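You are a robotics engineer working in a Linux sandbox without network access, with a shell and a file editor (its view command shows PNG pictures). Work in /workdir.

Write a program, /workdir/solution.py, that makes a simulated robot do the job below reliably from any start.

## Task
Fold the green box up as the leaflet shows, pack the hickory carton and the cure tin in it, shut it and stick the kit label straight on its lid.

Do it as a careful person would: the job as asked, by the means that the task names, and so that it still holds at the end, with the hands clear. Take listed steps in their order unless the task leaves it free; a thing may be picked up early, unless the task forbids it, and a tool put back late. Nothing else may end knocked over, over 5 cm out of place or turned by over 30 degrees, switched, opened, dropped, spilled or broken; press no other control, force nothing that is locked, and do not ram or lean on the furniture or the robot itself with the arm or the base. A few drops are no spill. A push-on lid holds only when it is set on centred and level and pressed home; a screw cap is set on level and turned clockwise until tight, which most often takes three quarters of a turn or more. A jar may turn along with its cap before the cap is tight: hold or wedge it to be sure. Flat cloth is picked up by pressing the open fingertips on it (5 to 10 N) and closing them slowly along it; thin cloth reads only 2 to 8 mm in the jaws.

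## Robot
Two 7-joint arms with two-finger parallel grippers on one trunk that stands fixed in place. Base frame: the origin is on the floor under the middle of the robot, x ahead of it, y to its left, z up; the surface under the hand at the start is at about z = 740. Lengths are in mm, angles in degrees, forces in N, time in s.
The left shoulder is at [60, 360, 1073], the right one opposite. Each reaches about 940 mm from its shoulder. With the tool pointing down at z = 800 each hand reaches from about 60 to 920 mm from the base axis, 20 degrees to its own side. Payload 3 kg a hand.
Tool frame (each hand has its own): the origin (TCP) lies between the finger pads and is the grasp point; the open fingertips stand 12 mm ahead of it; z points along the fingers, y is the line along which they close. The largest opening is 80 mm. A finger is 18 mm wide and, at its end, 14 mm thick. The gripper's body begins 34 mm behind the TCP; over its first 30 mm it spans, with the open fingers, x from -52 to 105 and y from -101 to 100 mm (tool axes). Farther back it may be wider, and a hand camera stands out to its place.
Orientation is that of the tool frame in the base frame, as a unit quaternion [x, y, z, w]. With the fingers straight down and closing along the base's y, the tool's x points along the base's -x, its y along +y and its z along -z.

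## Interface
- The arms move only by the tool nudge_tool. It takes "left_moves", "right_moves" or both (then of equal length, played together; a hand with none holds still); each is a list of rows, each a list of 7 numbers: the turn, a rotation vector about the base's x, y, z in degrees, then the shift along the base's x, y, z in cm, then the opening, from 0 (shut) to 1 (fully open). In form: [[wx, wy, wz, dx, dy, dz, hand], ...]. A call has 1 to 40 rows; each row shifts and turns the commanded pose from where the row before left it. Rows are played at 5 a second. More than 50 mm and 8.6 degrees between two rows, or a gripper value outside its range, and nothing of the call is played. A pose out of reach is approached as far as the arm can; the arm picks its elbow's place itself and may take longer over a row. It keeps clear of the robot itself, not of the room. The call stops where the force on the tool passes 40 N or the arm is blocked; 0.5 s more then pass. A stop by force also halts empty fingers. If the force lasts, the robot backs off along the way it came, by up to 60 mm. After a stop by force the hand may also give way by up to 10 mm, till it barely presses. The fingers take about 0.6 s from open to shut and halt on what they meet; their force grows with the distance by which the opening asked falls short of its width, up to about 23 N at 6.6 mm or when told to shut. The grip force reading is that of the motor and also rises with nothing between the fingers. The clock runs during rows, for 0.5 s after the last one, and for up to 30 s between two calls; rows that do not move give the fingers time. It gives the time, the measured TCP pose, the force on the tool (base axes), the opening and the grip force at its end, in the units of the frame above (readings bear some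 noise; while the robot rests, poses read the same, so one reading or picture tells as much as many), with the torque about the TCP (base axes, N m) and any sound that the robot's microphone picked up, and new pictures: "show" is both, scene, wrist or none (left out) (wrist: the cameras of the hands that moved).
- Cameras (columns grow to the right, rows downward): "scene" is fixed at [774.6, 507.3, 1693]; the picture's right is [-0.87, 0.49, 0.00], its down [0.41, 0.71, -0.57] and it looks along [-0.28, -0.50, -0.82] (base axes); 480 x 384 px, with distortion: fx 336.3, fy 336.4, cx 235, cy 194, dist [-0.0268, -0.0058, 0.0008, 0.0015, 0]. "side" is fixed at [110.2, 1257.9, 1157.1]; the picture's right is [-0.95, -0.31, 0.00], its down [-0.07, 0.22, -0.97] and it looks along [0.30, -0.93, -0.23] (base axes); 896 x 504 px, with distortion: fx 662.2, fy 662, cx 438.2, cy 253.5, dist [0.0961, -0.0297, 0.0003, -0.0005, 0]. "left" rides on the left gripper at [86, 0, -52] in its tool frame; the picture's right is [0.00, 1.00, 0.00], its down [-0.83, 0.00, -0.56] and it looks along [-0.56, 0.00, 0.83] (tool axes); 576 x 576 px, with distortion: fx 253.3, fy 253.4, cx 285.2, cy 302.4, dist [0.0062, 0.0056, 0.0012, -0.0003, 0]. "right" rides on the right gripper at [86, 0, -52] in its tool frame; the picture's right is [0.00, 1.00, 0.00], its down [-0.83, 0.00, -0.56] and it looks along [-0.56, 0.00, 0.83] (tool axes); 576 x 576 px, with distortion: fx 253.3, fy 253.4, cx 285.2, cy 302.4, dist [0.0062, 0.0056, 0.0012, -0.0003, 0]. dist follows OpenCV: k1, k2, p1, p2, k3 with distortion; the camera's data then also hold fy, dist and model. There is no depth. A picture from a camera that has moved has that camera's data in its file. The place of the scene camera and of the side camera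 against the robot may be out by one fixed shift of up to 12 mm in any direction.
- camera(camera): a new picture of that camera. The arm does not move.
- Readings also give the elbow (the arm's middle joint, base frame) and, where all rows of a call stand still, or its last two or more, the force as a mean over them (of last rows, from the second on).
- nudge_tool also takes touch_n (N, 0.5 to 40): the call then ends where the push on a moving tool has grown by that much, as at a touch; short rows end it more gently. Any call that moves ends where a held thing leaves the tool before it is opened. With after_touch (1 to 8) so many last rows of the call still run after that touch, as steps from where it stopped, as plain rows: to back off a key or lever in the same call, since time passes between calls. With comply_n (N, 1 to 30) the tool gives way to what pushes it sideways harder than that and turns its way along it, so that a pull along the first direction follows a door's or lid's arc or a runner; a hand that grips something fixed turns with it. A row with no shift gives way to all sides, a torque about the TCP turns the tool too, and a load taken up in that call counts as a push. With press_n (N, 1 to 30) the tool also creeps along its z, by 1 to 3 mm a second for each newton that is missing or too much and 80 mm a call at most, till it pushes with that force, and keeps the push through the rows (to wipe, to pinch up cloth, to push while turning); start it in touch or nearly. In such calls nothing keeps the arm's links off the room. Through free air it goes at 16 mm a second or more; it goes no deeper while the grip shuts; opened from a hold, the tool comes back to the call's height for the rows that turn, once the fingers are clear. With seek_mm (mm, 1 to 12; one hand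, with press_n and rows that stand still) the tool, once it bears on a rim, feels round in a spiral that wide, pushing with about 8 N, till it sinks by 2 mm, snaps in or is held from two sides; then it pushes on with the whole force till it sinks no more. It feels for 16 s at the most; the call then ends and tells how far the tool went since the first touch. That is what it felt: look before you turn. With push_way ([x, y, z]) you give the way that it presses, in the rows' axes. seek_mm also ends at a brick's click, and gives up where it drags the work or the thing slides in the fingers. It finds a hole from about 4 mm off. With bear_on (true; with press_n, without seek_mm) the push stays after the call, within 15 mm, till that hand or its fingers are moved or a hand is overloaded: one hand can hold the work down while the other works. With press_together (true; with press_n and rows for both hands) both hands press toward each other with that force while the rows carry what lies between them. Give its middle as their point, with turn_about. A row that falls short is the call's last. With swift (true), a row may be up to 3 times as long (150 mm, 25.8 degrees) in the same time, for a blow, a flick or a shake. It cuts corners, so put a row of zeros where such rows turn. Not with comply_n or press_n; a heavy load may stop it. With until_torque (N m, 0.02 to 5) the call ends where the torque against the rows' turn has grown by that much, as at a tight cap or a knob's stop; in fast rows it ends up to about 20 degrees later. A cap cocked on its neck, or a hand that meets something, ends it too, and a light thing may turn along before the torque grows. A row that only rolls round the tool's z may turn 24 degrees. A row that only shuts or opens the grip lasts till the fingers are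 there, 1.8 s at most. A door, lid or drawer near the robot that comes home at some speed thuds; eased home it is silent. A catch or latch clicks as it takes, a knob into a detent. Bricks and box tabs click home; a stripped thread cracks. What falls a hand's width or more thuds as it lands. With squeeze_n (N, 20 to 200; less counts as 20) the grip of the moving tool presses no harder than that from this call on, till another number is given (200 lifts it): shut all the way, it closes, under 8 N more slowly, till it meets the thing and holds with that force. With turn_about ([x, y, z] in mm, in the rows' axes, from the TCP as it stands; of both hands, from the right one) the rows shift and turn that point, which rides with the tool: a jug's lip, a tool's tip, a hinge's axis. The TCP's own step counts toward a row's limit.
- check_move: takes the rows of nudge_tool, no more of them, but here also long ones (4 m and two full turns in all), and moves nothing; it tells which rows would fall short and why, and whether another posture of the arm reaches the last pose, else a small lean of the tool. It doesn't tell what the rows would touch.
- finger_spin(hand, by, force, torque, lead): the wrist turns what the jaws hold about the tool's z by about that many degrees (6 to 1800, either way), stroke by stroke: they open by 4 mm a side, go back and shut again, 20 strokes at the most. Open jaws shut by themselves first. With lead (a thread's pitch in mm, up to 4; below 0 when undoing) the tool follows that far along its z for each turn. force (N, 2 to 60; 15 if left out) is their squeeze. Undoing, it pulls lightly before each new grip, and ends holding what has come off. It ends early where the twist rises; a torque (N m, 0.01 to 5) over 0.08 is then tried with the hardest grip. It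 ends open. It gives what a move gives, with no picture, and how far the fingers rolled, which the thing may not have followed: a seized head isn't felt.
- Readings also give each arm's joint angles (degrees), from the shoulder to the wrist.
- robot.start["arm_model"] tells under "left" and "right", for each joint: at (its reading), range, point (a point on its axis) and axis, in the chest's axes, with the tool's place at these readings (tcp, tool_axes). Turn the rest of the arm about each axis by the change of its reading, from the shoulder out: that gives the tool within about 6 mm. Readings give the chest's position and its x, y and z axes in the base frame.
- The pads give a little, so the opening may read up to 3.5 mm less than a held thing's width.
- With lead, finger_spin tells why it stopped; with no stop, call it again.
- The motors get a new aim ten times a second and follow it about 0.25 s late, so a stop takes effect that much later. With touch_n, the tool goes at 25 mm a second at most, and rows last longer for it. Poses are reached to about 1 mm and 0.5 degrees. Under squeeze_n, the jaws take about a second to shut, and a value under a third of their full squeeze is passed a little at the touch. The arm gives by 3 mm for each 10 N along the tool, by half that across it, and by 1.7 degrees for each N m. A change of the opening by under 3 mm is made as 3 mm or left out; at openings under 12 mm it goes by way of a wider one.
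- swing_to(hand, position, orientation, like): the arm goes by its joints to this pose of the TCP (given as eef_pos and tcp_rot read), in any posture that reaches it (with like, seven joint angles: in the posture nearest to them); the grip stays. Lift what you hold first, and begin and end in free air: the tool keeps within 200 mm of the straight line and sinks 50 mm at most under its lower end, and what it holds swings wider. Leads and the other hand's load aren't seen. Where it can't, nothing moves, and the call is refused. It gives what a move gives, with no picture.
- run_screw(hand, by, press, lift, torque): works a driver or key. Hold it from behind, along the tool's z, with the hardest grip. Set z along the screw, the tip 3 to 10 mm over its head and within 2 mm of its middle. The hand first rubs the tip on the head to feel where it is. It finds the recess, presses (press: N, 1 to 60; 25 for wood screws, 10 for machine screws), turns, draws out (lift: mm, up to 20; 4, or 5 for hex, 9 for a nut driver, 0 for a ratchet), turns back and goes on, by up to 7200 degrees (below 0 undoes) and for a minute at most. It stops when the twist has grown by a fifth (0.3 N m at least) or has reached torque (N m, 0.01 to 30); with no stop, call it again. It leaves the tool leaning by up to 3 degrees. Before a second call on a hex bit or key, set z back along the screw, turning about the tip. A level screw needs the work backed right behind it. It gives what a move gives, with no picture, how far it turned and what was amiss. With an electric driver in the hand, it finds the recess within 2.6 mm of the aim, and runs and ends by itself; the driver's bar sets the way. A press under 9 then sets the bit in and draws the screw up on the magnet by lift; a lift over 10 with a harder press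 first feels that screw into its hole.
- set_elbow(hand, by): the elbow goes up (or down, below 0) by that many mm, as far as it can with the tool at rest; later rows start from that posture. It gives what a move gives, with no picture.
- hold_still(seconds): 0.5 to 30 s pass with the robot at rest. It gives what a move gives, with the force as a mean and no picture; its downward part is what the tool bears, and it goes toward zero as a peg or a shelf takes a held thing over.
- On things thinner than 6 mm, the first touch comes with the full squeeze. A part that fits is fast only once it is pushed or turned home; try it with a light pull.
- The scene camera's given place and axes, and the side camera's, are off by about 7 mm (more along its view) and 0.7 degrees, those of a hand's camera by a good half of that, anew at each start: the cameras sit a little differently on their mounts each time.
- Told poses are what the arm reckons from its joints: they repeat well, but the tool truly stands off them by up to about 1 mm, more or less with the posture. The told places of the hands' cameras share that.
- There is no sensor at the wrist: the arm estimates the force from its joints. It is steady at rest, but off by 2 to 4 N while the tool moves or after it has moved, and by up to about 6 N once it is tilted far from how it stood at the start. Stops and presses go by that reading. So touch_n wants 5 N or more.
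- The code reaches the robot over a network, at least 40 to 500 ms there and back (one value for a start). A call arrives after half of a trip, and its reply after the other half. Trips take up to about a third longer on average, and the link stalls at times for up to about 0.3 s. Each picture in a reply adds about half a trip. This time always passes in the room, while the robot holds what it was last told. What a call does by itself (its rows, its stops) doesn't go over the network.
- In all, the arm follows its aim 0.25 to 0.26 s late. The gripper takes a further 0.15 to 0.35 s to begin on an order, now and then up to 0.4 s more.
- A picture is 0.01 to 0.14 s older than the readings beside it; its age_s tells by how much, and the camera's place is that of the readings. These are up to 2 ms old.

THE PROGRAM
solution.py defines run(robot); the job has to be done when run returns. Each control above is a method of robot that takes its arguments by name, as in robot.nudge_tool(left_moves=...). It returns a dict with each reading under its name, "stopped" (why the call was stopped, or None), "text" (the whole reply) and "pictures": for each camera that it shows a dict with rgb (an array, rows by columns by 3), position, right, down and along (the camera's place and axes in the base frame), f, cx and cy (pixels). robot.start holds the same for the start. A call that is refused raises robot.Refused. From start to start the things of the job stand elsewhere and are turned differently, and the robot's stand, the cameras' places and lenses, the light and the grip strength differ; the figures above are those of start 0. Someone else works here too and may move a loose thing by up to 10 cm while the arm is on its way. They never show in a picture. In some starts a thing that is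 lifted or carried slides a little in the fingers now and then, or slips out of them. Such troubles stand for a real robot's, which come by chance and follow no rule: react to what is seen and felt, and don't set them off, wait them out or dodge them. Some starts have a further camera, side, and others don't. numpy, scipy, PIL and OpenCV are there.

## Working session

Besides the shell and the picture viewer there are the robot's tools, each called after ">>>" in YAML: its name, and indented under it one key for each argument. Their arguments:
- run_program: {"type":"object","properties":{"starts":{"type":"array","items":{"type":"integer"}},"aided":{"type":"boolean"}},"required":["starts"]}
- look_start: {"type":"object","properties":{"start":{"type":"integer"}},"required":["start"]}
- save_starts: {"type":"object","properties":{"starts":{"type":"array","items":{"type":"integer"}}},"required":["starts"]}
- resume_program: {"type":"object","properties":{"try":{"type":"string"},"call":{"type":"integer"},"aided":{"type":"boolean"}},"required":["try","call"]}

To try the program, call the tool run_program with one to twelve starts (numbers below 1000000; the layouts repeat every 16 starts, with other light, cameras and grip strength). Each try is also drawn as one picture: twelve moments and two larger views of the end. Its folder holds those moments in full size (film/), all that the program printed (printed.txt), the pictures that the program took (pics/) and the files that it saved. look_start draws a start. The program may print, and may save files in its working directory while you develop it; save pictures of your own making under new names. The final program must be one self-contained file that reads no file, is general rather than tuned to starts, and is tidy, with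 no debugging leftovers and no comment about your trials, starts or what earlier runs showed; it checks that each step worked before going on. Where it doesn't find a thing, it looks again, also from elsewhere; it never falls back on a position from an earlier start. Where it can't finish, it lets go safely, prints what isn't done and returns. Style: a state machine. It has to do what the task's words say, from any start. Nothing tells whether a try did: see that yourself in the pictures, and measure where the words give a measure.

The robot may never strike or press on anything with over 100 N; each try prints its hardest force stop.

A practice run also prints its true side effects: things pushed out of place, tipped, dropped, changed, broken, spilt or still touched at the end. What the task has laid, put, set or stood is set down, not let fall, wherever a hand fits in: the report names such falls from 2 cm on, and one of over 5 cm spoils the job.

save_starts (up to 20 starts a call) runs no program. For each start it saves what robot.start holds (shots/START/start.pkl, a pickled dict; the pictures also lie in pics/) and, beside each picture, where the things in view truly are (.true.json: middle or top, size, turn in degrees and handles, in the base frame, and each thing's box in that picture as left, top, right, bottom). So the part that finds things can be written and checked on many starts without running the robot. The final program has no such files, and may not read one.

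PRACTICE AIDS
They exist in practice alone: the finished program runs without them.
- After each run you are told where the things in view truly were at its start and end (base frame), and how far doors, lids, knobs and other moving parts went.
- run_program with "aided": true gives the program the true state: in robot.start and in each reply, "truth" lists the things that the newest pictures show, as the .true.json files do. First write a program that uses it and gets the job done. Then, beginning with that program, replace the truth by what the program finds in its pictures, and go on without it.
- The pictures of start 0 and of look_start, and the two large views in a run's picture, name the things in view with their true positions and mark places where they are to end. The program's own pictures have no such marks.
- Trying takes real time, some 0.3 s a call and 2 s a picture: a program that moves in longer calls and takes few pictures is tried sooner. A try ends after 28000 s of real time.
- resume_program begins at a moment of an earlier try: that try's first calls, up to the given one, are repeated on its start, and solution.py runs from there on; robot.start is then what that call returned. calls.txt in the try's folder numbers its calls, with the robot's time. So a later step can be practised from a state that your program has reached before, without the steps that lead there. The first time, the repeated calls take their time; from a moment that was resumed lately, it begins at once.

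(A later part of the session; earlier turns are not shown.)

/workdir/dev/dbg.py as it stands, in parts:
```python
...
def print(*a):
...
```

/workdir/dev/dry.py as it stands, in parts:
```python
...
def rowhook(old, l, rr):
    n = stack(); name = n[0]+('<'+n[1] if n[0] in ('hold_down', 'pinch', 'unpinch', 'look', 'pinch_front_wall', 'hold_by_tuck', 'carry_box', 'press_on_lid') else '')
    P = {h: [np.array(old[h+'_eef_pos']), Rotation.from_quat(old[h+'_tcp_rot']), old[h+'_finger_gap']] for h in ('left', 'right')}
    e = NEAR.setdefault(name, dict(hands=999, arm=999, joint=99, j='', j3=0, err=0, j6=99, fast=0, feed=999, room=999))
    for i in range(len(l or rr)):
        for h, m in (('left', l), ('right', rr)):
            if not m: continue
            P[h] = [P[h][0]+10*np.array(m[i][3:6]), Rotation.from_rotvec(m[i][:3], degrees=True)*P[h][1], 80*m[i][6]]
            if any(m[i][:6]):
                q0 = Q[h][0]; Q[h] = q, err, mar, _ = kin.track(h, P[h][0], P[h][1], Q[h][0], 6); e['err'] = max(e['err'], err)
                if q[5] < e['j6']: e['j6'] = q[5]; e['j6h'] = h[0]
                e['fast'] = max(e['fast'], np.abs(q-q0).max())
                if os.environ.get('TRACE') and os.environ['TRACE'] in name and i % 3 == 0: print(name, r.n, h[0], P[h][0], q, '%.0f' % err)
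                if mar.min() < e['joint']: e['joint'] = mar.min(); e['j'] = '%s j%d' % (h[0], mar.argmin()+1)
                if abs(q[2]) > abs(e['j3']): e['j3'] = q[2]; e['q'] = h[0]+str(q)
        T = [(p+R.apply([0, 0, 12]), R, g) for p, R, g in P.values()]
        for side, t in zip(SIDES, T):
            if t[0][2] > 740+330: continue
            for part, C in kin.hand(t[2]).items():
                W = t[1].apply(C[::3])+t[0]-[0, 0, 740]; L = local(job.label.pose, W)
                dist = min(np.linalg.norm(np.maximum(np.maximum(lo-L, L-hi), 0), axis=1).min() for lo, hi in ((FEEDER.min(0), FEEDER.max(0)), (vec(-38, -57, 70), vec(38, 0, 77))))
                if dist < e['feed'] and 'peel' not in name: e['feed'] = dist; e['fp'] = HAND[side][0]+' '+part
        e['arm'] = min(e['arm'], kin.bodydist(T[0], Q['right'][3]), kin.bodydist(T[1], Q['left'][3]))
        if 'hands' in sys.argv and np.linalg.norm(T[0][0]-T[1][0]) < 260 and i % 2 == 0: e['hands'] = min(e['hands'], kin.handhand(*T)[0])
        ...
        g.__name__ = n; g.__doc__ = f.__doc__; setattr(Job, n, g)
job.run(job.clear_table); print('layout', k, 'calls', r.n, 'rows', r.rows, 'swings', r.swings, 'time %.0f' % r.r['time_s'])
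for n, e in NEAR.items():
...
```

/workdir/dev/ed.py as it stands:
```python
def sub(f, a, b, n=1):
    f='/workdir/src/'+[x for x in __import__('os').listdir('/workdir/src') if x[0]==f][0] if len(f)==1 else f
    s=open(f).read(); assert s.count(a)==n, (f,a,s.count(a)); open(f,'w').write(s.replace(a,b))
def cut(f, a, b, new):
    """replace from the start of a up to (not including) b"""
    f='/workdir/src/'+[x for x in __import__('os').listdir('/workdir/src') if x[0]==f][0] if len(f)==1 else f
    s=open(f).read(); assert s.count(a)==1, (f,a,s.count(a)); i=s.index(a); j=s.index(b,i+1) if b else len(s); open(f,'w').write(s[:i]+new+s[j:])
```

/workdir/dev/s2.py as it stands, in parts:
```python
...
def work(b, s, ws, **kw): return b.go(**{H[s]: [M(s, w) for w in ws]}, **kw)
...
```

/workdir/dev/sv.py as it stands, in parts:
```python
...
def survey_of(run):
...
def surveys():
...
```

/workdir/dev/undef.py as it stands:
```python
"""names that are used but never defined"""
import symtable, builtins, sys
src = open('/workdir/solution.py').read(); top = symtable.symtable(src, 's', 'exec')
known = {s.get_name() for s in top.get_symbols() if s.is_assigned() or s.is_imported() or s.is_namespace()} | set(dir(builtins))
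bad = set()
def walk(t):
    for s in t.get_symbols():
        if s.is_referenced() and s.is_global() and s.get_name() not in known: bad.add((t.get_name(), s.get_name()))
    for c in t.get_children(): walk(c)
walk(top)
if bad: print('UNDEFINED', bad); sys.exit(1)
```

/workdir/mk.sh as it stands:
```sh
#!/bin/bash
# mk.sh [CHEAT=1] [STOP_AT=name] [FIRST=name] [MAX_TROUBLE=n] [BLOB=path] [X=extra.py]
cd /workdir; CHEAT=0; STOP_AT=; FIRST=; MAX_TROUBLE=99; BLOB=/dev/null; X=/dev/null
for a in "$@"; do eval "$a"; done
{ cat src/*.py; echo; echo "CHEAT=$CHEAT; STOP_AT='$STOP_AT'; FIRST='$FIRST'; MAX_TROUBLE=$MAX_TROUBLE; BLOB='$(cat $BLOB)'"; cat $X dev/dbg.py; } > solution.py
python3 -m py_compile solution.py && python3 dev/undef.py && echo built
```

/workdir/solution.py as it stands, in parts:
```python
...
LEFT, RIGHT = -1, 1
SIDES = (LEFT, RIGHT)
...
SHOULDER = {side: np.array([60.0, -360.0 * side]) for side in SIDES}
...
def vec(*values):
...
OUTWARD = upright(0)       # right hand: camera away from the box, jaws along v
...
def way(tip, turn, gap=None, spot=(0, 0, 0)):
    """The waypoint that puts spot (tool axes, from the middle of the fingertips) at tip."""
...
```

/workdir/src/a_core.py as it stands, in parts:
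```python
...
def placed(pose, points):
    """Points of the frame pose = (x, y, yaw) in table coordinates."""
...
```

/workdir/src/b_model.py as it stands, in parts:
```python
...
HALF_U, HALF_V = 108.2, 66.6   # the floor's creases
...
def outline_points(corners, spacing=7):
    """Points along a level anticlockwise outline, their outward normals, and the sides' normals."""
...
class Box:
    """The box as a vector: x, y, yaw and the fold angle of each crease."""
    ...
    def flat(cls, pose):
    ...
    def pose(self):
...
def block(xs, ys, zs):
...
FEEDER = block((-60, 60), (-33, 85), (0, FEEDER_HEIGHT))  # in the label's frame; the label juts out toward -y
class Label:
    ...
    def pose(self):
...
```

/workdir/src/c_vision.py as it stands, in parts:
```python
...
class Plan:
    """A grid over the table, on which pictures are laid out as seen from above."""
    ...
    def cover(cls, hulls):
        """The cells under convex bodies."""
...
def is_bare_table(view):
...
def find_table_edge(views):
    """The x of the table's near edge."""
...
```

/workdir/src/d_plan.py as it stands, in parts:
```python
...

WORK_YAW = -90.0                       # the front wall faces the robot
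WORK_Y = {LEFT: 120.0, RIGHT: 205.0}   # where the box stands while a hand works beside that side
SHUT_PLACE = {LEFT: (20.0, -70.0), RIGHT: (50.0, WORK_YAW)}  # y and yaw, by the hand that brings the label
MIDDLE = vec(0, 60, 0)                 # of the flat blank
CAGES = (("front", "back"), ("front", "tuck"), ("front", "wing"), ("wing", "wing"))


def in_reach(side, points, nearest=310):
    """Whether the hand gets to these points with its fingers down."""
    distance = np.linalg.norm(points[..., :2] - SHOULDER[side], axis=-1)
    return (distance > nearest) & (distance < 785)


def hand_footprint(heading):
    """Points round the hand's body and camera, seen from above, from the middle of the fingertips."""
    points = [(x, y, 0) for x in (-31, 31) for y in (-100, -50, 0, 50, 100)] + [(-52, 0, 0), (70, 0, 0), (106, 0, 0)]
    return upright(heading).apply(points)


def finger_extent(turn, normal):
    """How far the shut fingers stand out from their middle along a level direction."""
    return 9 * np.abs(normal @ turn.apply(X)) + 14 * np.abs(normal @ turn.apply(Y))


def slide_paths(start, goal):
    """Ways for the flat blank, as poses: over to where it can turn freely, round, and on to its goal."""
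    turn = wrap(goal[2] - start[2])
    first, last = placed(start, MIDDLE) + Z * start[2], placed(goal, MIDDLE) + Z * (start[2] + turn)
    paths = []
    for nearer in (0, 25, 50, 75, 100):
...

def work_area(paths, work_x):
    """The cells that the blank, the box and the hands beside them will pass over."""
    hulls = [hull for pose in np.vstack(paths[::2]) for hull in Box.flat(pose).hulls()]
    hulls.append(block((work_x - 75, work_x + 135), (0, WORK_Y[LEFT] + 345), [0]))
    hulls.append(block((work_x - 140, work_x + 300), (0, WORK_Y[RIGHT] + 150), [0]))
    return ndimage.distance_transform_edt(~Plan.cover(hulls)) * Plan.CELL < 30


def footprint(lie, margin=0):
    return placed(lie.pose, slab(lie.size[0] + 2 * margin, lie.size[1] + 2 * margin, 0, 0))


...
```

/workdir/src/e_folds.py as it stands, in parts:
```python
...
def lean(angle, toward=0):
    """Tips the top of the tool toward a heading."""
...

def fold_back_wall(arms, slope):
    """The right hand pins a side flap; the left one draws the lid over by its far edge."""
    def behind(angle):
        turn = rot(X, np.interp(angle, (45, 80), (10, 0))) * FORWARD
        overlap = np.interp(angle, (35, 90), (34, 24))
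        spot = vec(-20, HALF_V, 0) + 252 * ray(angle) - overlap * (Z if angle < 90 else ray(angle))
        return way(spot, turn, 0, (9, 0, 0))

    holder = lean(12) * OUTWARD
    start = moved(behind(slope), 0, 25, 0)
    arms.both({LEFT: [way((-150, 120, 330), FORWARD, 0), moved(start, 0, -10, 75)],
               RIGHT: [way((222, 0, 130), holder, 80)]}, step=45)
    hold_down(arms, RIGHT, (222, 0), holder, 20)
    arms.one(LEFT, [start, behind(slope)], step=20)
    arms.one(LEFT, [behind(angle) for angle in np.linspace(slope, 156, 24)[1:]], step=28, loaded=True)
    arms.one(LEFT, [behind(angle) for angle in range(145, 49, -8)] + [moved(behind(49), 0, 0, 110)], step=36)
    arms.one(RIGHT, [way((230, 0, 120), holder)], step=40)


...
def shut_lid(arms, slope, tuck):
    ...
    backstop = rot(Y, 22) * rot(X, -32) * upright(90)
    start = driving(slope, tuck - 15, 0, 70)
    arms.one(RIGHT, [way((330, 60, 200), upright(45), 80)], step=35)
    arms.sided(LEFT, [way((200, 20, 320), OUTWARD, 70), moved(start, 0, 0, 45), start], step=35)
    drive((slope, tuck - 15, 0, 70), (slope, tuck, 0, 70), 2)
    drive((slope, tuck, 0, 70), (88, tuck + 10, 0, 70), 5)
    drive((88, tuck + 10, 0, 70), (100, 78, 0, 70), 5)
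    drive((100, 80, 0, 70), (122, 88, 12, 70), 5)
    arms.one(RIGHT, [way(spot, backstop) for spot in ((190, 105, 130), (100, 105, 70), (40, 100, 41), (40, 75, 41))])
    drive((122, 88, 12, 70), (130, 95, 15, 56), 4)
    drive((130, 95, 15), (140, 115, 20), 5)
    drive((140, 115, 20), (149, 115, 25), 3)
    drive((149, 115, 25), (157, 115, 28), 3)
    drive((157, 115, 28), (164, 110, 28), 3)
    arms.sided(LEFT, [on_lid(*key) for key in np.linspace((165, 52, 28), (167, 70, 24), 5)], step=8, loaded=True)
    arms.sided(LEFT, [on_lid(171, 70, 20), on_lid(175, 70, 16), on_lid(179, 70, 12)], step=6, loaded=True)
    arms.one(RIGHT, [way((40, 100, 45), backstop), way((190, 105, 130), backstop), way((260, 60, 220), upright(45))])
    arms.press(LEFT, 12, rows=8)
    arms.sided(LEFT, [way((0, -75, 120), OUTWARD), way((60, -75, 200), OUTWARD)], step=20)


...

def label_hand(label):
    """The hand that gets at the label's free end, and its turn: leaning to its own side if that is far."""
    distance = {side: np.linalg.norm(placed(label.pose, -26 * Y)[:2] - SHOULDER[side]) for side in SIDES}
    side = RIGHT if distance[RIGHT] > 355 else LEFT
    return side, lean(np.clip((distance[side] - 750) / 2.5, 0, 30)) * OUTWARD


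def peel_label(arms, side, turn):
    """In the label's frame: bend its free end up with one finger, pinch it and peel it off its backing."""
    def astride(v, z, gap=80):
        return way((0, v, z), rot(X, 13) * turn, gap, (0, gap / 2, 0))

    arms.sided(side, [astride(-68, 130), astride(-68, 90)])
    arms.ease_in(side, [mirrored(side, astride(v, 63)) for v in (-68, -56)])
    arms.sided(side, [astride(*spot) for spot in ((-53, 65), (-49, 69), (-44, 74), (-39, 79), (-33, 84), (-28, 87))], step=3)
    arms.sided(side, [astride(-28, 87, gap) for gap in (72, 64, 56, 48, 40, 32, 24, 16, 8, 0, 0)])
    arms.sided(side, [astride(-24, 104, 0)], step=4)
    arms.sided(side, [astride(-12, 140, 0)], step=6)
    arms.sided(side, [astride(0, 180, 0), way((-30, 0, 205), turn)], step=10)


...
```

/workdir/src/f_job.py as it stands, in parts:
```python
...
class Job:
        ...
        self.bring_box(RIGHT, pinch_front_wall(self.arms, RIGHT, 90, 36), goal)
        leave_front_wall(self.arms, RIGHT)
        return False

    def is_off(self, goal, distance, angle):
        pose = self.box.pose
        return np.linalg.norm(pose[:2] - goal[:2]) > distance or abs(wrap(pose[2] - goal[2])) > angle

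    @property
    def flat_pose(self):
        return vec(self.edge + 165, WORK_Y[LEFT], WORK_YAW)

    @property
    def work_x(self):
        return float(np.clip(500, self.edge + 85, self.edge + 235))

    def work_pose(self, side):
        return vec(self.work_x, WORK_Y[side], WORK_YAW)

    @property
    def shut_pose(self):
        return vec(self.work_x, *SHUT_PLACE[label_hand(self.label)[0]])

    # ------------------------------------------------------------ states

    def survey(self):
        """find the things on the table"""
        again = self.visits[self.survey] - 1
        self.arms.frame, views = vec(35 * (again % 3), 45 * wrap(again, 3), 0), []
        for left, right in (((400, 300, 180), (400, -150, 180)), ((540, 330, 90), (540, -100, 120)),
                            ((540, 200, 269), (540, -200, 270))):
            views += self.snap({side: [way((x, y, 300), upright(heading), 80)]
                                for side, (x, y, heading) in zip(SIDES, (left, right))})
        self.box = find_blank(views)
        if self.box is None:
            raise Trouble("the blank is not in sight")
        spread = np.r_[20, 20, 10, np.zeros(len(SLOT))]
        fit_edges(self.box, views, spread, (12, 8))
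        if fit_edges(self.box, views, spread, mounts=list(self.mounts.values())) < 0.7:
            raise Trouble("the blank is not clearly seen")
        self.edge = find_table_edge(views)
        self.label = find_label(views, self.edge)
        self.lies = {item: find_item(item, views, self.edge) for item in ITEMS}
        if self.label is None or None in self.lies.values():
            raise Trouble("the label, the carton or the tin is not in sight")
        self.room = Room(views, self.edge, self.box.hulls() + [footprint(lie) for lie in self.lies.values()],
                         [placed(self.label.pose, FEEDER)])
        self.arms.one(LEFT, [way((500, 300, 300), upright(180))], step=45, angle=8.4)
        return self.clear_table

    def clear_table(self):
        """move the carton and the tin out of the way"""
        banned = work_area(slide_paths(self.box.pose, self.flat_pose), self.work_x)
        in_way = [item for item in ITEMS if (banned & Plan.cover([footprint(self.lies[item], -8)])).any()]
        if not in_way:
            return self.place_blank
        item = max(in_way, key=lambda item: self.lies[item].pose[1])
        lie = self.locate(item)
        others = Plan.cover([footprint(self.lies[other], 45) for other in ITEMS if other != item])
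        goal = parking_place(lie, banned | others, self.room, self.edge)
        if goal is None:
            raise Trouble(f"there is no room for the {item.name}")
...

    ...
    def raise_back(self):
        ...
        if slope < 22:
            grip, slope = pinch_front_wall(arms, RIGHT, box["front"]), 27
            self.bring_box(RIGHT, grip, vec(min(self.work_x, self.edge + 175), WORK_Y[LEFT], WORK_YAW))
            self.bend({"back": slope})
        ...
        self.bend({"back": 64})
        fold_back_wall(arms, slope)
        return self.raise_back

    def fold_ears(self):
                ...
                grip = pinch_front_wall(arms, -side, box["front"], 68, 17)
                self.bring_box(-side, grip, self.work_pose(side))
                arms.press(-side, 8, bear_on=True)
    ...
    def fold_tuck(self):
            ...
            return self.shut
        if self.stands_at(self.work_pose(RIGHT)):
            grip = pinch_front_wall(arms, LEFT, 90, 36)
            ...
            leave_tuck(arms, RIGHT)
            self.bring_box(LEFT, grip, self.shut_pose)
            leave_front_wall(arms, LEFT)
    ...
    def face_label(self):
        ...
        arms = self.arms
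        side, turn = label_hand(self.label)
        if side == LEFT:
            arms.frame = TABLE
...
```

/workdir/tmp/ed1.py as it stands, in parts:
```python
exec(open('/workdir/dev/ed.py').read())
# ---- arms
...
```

```bash
cd /workdir; cat > tmp/p.py <<'EOF'
exec(open('/workdir/dev/ed.py').read())
sub('d', '''WORK_YAW = -90.0                       # the front wall faces the robot
WORK_Y = {LEFT: 120.0, RIGHT: 205.0}   # where the box stands while a hand works beside that side
SHUT_PLACE = {LEFT: (20.0, -70.0), RIGHT: (50.0, WORK_YAW)}  # y and yaw, by the hand that brings the label
MIDDLE = vec(0, 60, 0)                 # of the flat blank
CAGES = (("front", "back"), ("front", "tuck"), ("front", "wing"), ("wing", "wing"))

''', '''WORK_YAW = -90.0        # the front wall faces the robot
MIDDLE = vec(0, 60, 0)  # of the flat blank
CAGES = (("front", "back"), ("front", "tuck"), ("front", "wing"), ("wing", "wing"))


def label_hand(label):
    """The hand that gets at the label's free end, and how far it has to lean to its own side for that."""
    distance = {side: np.linalg.norm(placed(label.pose, -26 * Y)[:2] - SHOULDER[side]) for side in SIDES}
    side = RIGHT if distance[RIGHT] > 355 else LEFT
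    return side, np.clip((distance[side] - 750) / 2.5, 0, 30)


class Places:
    """The poses of the box for the parts of the job, given the table's near edge and the label on its feeder."""

    def __init__(self, edge, label):
        feeder = placed(label.pose, outline_points(FEEDER[[0, 4, 6, 2]])[0])

        def off_feeder(x, y, room):
            beside = feeder[np.abs(feeder[:, 0] - x + 30) < 110, 1]
            return vec(x, max([y, *(beside + room)]), WORK_YAW)

        x = float(np.clip(500, edge + 85, edge + 235))
        self.flat = vec(edge + 165, 120, WORK_YAW)
        self.back = off_feeder(min(x, edge + 175), 120, 365)                     # to raise the back wall
        self.work = {LEFT: vec(x, 120, WORK_YAW), RIGHT: off_feeder(x, 205, 410)}  # for a hand beside that side
        self.shut = vec(x, 50, WORK_YAW) if label_hand(label)[0] == RIGHT else vec(x, 20, -70)

''')
cut('d', 'def work_area(', 'def footprint(', '''def work_area(start, places):
    """The cells that the blank, the box and the hands beside them will pass over."""
    poses = np.vstack(slide_paths(start, places.flat)[::2] + [places.back])
    hulls = [hull for pose in poses for hull in Box.flat(pose).hulls()]
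    hulls.append(placed(places.work[LEFT], block((-345, 120), (-75, 135), [0])))
    hulls.append(placed(places.work[RIGHT], block((-150, 205), (-140, 300), [0])))
    return ndimage.distance_transform_edt(~Plan.cover(hulls)) * Plan.CELL < 30


''')
cut('e', 'def label_hand(label):', 'def peel_label', '')
sub('e', 'def fold_back_wall(arms, slope):\n    """The right hand pins a side flap; the left one draws the lid over by its far edge."""', 'def fold_back_wall(arms, slope, u):\n    """The right hand pins a side flap; the left one draws the lid over by its far edge, at u."""')
sub('e', 'spot = vec(-20, HALF_V, 0) + 252', 'spot = vec(u, HALF_V, 0) + 252')
sub('e', 'for spot in ((190, 105, 130), (100, 105, 70)', 'for spot in ((180, 105, 140), (100, 105, 70)')
sub('e', 'way((190, 105, 130), backstop), way((260', 'way((180, 105, 140), backstop), way((260')
cut('f', '    @property\n    def flat_pose', '    # ------------------------------------------------------------ states', '''    @property
    def places(self):
        return Places(self.edge, self.label)

''')
s = open('/workdir/src/f_job.py').read()
s = s.replace('self.flat_pose', 'self.places.flat').replace('self.shut_pose', 'self.places.shut').replace('self.work_pose(side)', 'self.places.work[side]').replace('self.work_pose(RIGHT)', 'self.places.work[RIGHT]')
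open('/workdir/src/f_job.py', 'w').write(s)
sub('f', 'work_area(slide_paths(self.box.pose, self.places.flat), self.work_x)', 'work_area(self.box.pose, self.places)')
sub('f', 'vec(min(self.work_x, self.edge + 175), WORK_Y[LEFT], WORK_YAW))', 'self.places.back)')
sub('f', 'fold_back_wall(arms, slope)', 'fold_back_wall(arms, slope, np.clip(box.pose[1] - 140, -20, 50))')
sub('f', '''        side, turn = label_hand(self.label)
        if side == LEFT:''', '''        side, leaning = label_hand(self.label)
        turn = lean(leaning) * OUTWARD
        if side == LEFT:''')
sub('f', '''                         [placed(self.label.pose, FEEDER)])''', '''                         [placed(self.label.pose, FEEDER * 1.08)])''')
EOF
python3 tmp/p.py; ./mk.sh; sed -i "s/'peel' not in name/'peel' not in name and 'peel_label' not in n/; s/^job.run(job.clear_table)/G['print'] = lambda *a: 'clearly' in a[0] or print(*a); job.run(job.clear_table)/" dev/dry.py;  (for k in 0 1 2 3 4 5 6 7; do python3 dev/dry.py $k f 2>&1 | tail -12; done > tmp/d0.txt &  for k in 8 9 10 11 12 13 14 15; do python3 dev/dry.py $k f 2>&1 | tail -12; done > tmp/d1.txt; wait); cat tmp/d0.txt tmp/d1.txt
```

```text
built
layout 0 calls 332 rows 2605 swings 15 time 687
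layout 1 calls 324 rows 2576 swings 10 time 677
layout 2 calls 332 rows 2620 swings 18 time 690
layout 3 calls 330 rows 2561 swings 15 time 677
  raise_side_flap                FEEDER 26 r body
  curl_side_flap                 FEEDER 19 r body
layout 4 calls 334 rows 2638 swings 12 time 695
layout 5 calls 332 rows 2666 swings 16 time 699
  fold_back_wall                 FEEDER 31 r cam
  hold_down<fold_back_wall       FEEDER 32 r cam
layout 6 calls 327 rows 2594 swings 8 time 682
layout 7 calls 319 rows 2468 swings 11 time 653
  fold_back_wall                 FEEDER 20 r cam
  hold_down<fold_back_wall       FEEDER 21 r cam
  raise_side_flap                FEEDER 25 r body
  curl_side_flap                 FEEDER 21 r body
layout 8 calls 327 rows 2565 swings 12 time 676
  shut_lid                       FEEDER 33 r body
layout 9 calls 324 rows 2555 swings 13 time 673
layout 10 calls 324 rows 2564 swings 13 time 675
  place_blank                    FEEDER 21 r body
layout 11 calls 324 rows 2620 swings 12 time 686
  place_blank                    FEEDER 29 r body
layout 12 calls 333 rows 2672 swings 14 time 701
  place_blank                    FEEDER 5 r body
  shut_lid                       FEEDER 27 r body
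layout 13 calls 327 rows 2527 swings 11 time 669
  shut_lid                       FEEDER 18 r body
layout 14 calls 337 rows 2753 swings 13 time 719
  place_blank                    FEEDER 10 r block
  shut_lid                       FEEDER 6 r body
layout 15 calls 337 rows 2731 swings 16 time 715
  place_blank                    FEEDER 34 r body
```

```bash
cd /workdir; cat > tmp/p.py <<'EOF'
exec(open('/workdir/dev/ed.py').read())
cut('d', '        def off_feeder(x, y, room):', '\ndef in_reach', '''        def off_feeder(x, y, room, v=-30):
            """This pose, or one farther left, so that the right hand has room beside the box at v."""
            beside = feeder[np.abs(feeder[:, 0] - x - v) < 110, 1]
            return vec(x, max([y, *(beside + room)]), WORK_YAW)

        x = float(np.clip(500, edge + 85, edge + 235))
        self.flat = vec(edge + 165, 120, WORK_YAW)
        self.back = off_feeder(min(x, edge + 175), 120, 365)  # to raise the back wall
        self.work = {LEFT: vec(x, 120, WORK_YAW), RIGHT: off_feeder(x, 205, 410)}  # for a hand beside that side
        self.shut = off_feeder(x, 50, 235, 100) if label_hand(label)[0] == RIGHT else vec(x, 20, -70)

''')
EOF
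python3 tmp/p.py; ./mk.sh; python3 dev/mkstate.py runs/113_start145 2>&1 | tail -1; ls runs/*start140/state004.bin; (for k in 14 13 ; do python3 dev/dry.py $k f 2>&1 | tail -12; done > tmp/d0.txt &  for k in 3 8; do python3 dev/dry.py $k f 2>&1 | tail -12; done > tmp/d1.txt; wait); cat tmp/d0.txt tmp/d1.txt
```

```text
built
runs/113_start145 [488.7   8.1 -86.6] [ 603.2 -304.7 -117.8] 336.0
runs/110_start140/state004.bin
layout 14 calls 337 rows 2753 swings 13 time 719
  place_blank                    FEEDER 10 r block
  shut_lid                       FEEDER 22 r body
layout 13 calls 327 rows 2526 swings 11 time 669
  shut_lid                       FEEDER 25 r body
layout 3 calls 330 rows 2561 swings 15 time 677
  raise_side_flap                FEEDER 26 r body
  curl_side_flap                 FEEDER 19 r body
layout 8 calls 327 rows 2565 swings 12 time 676
  shut_lid                       FEEDER 33 r body
```

```bash
cd /workdir; cat > tmp/t2.py <<'EOF'
exec(open('/workdir/dev/sv.py').read())
E = dict(zip(range(16), (275,325,240,240,390,275,380,315,380,320,315,340,440,380,385,280)))
for k, run in surveys().items():
    views, d = survey_of(run)
    votes = Plan.votes(views, lambda view: is_bare_table(view) | view.green, 0)
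    profile = votes[:, np.abs(Plan.ys - 100) < 450].mean(axis=1)
    i = int((E[k % 16]-100)/4)
    print(k, k % 16, E[k % 16], find_table_edge(views), ' '.join('%3.0f' % (100*p) for p in profile[i-12:i+14:2]))
    if k == 167: cv2.imwrite('/workdir/tmp/a.png', cv2.resize((votes*127+128).astype(np.uint8), None, fx=2, fy=2, interpolation=cv2.INTER_NEAREST))
EOF
python3 tmp/t2.py
```

```text
13 13 380 384.0 -98 -96 -93 -94 -93 -88 -100  30 100 100  81  84  82
12 12 440 436.0 -91 -86 -75 -68 -68 -67  63  80  87  84  79  75  71
2 2 240 236.0 -92 -91 -84 -78 -74 -62  18  83  83  77  71  70  75
112 0 275 284.0 -100 -86 -90 -93 -90 -70 -61 -56  41  94  96  85  94
114 2 240 236.0 -91 -96 -81 -77 -70 -59  58  86  87  81  76  78  78
117 5 275 284.0 -100 -96 -89 -91 -88 -85 -88 -94   9  82  75  73  76
124 12 440 436.0 -90 -84 -76 -69 -68 -70  62  79  86  83  79  75  71
0 0 275 284.0 -100 -85 -90 -93 -89 -69 -58 -55  53  96  96  85  94
11 11 340 336.0 -92 -86 -80 -70 -60 -50  50  82  79  75  72  67  65
5 5 275 284.0 -100 -98 -87 -93 -88 -85 -86 -92   4  85  81  78  83
128 0 275 284.0 -100 -86 -91 -92 -87 -77 -68 -60   2  85  95  89  91
130 2 240 236.0 -91 -87 -80 -75 -73 -63  55  82  80  79  74  75  72
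133 5 275 284.0 -100 -98 -90 -93 -87 -84 -88 -95  46  84  77  76  77
140 12 440 436.0 -93 -89 -81 -71 -70 -71  49  80  88  84  80  75  71
144 0 275 284.0 -100 -89 -92 -91 -88 -77 -67 -59  19  92  96  89  93
145 1 325 336.0 -89 -98 -99 -98 -99 -98 -100 -100  45  84  75  85  94
146 2 240 232.0 -92 -89 -80 -76 -72 -61  58  85  82  78  72  71  71
149 5 275 284.0 -100 -97 -89 -92 -88 -84 -87 -95  17  84  78  74  78
163 3 240 236.0 -90 -92 -100 -100 -100 -100  33  92  94  90  91  91  92
164 4 390 384.0 -95 -83 -73 -65 -60 -72  31  96  94  76  90  90  83
166 6 380 384.0 -98 -85 -74 -63 -55 -44 -49  49  95  95  94  92  93
167 7 315 336.0 -86 -90 -98 -100 -100 -100 -100 -100 -100 -96  94  77  68
168 8 380 384.0 -95 -86 -76 -66 -55 -44 -46  21  93  89  94  94  93
169 9 320 336.0 -87 -94 -99 -99 -99 -99 -99 -100 -62  92  92  89  84
1 1 325 336.0 -91 -100 -100 -100 -100 -99 -100 -100  35  84  73  85  95
10 10 315 336.0 -85 -87 -93 -100 -100 -100 -100 -100 -100 -79  85  91  92
14 14 385 388.0 -63 -57 -54 -51 -35 -36 -41  75  96  96  95  94  95
15 15 280 284.0 -54 -56 -49 -42 -42 -43 -41  54  95  96  95  96  96
8 8 380 384.0 -95 -88 -77 -68 -58 -44 -46  45  94  91  94  95  94
```

View /workdir/tmp/a.png

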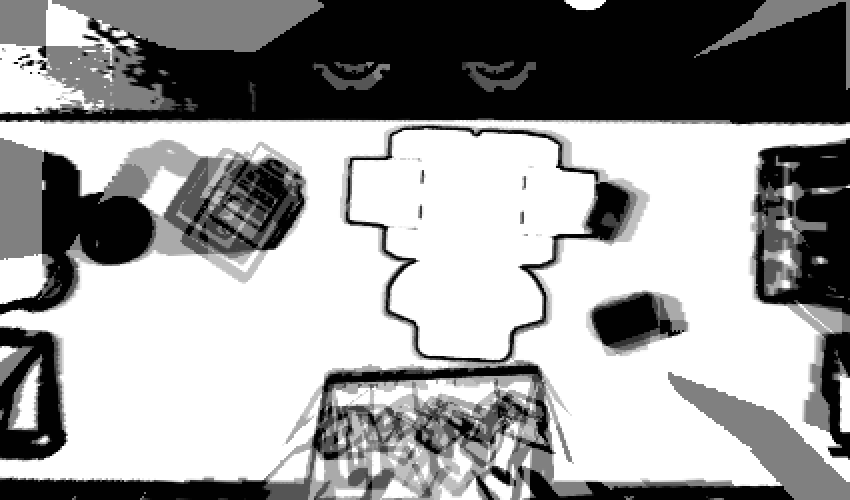

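```bash
cd /workdir; ./mk.sh MAX_TROUBLE=4
```

```text
built
```

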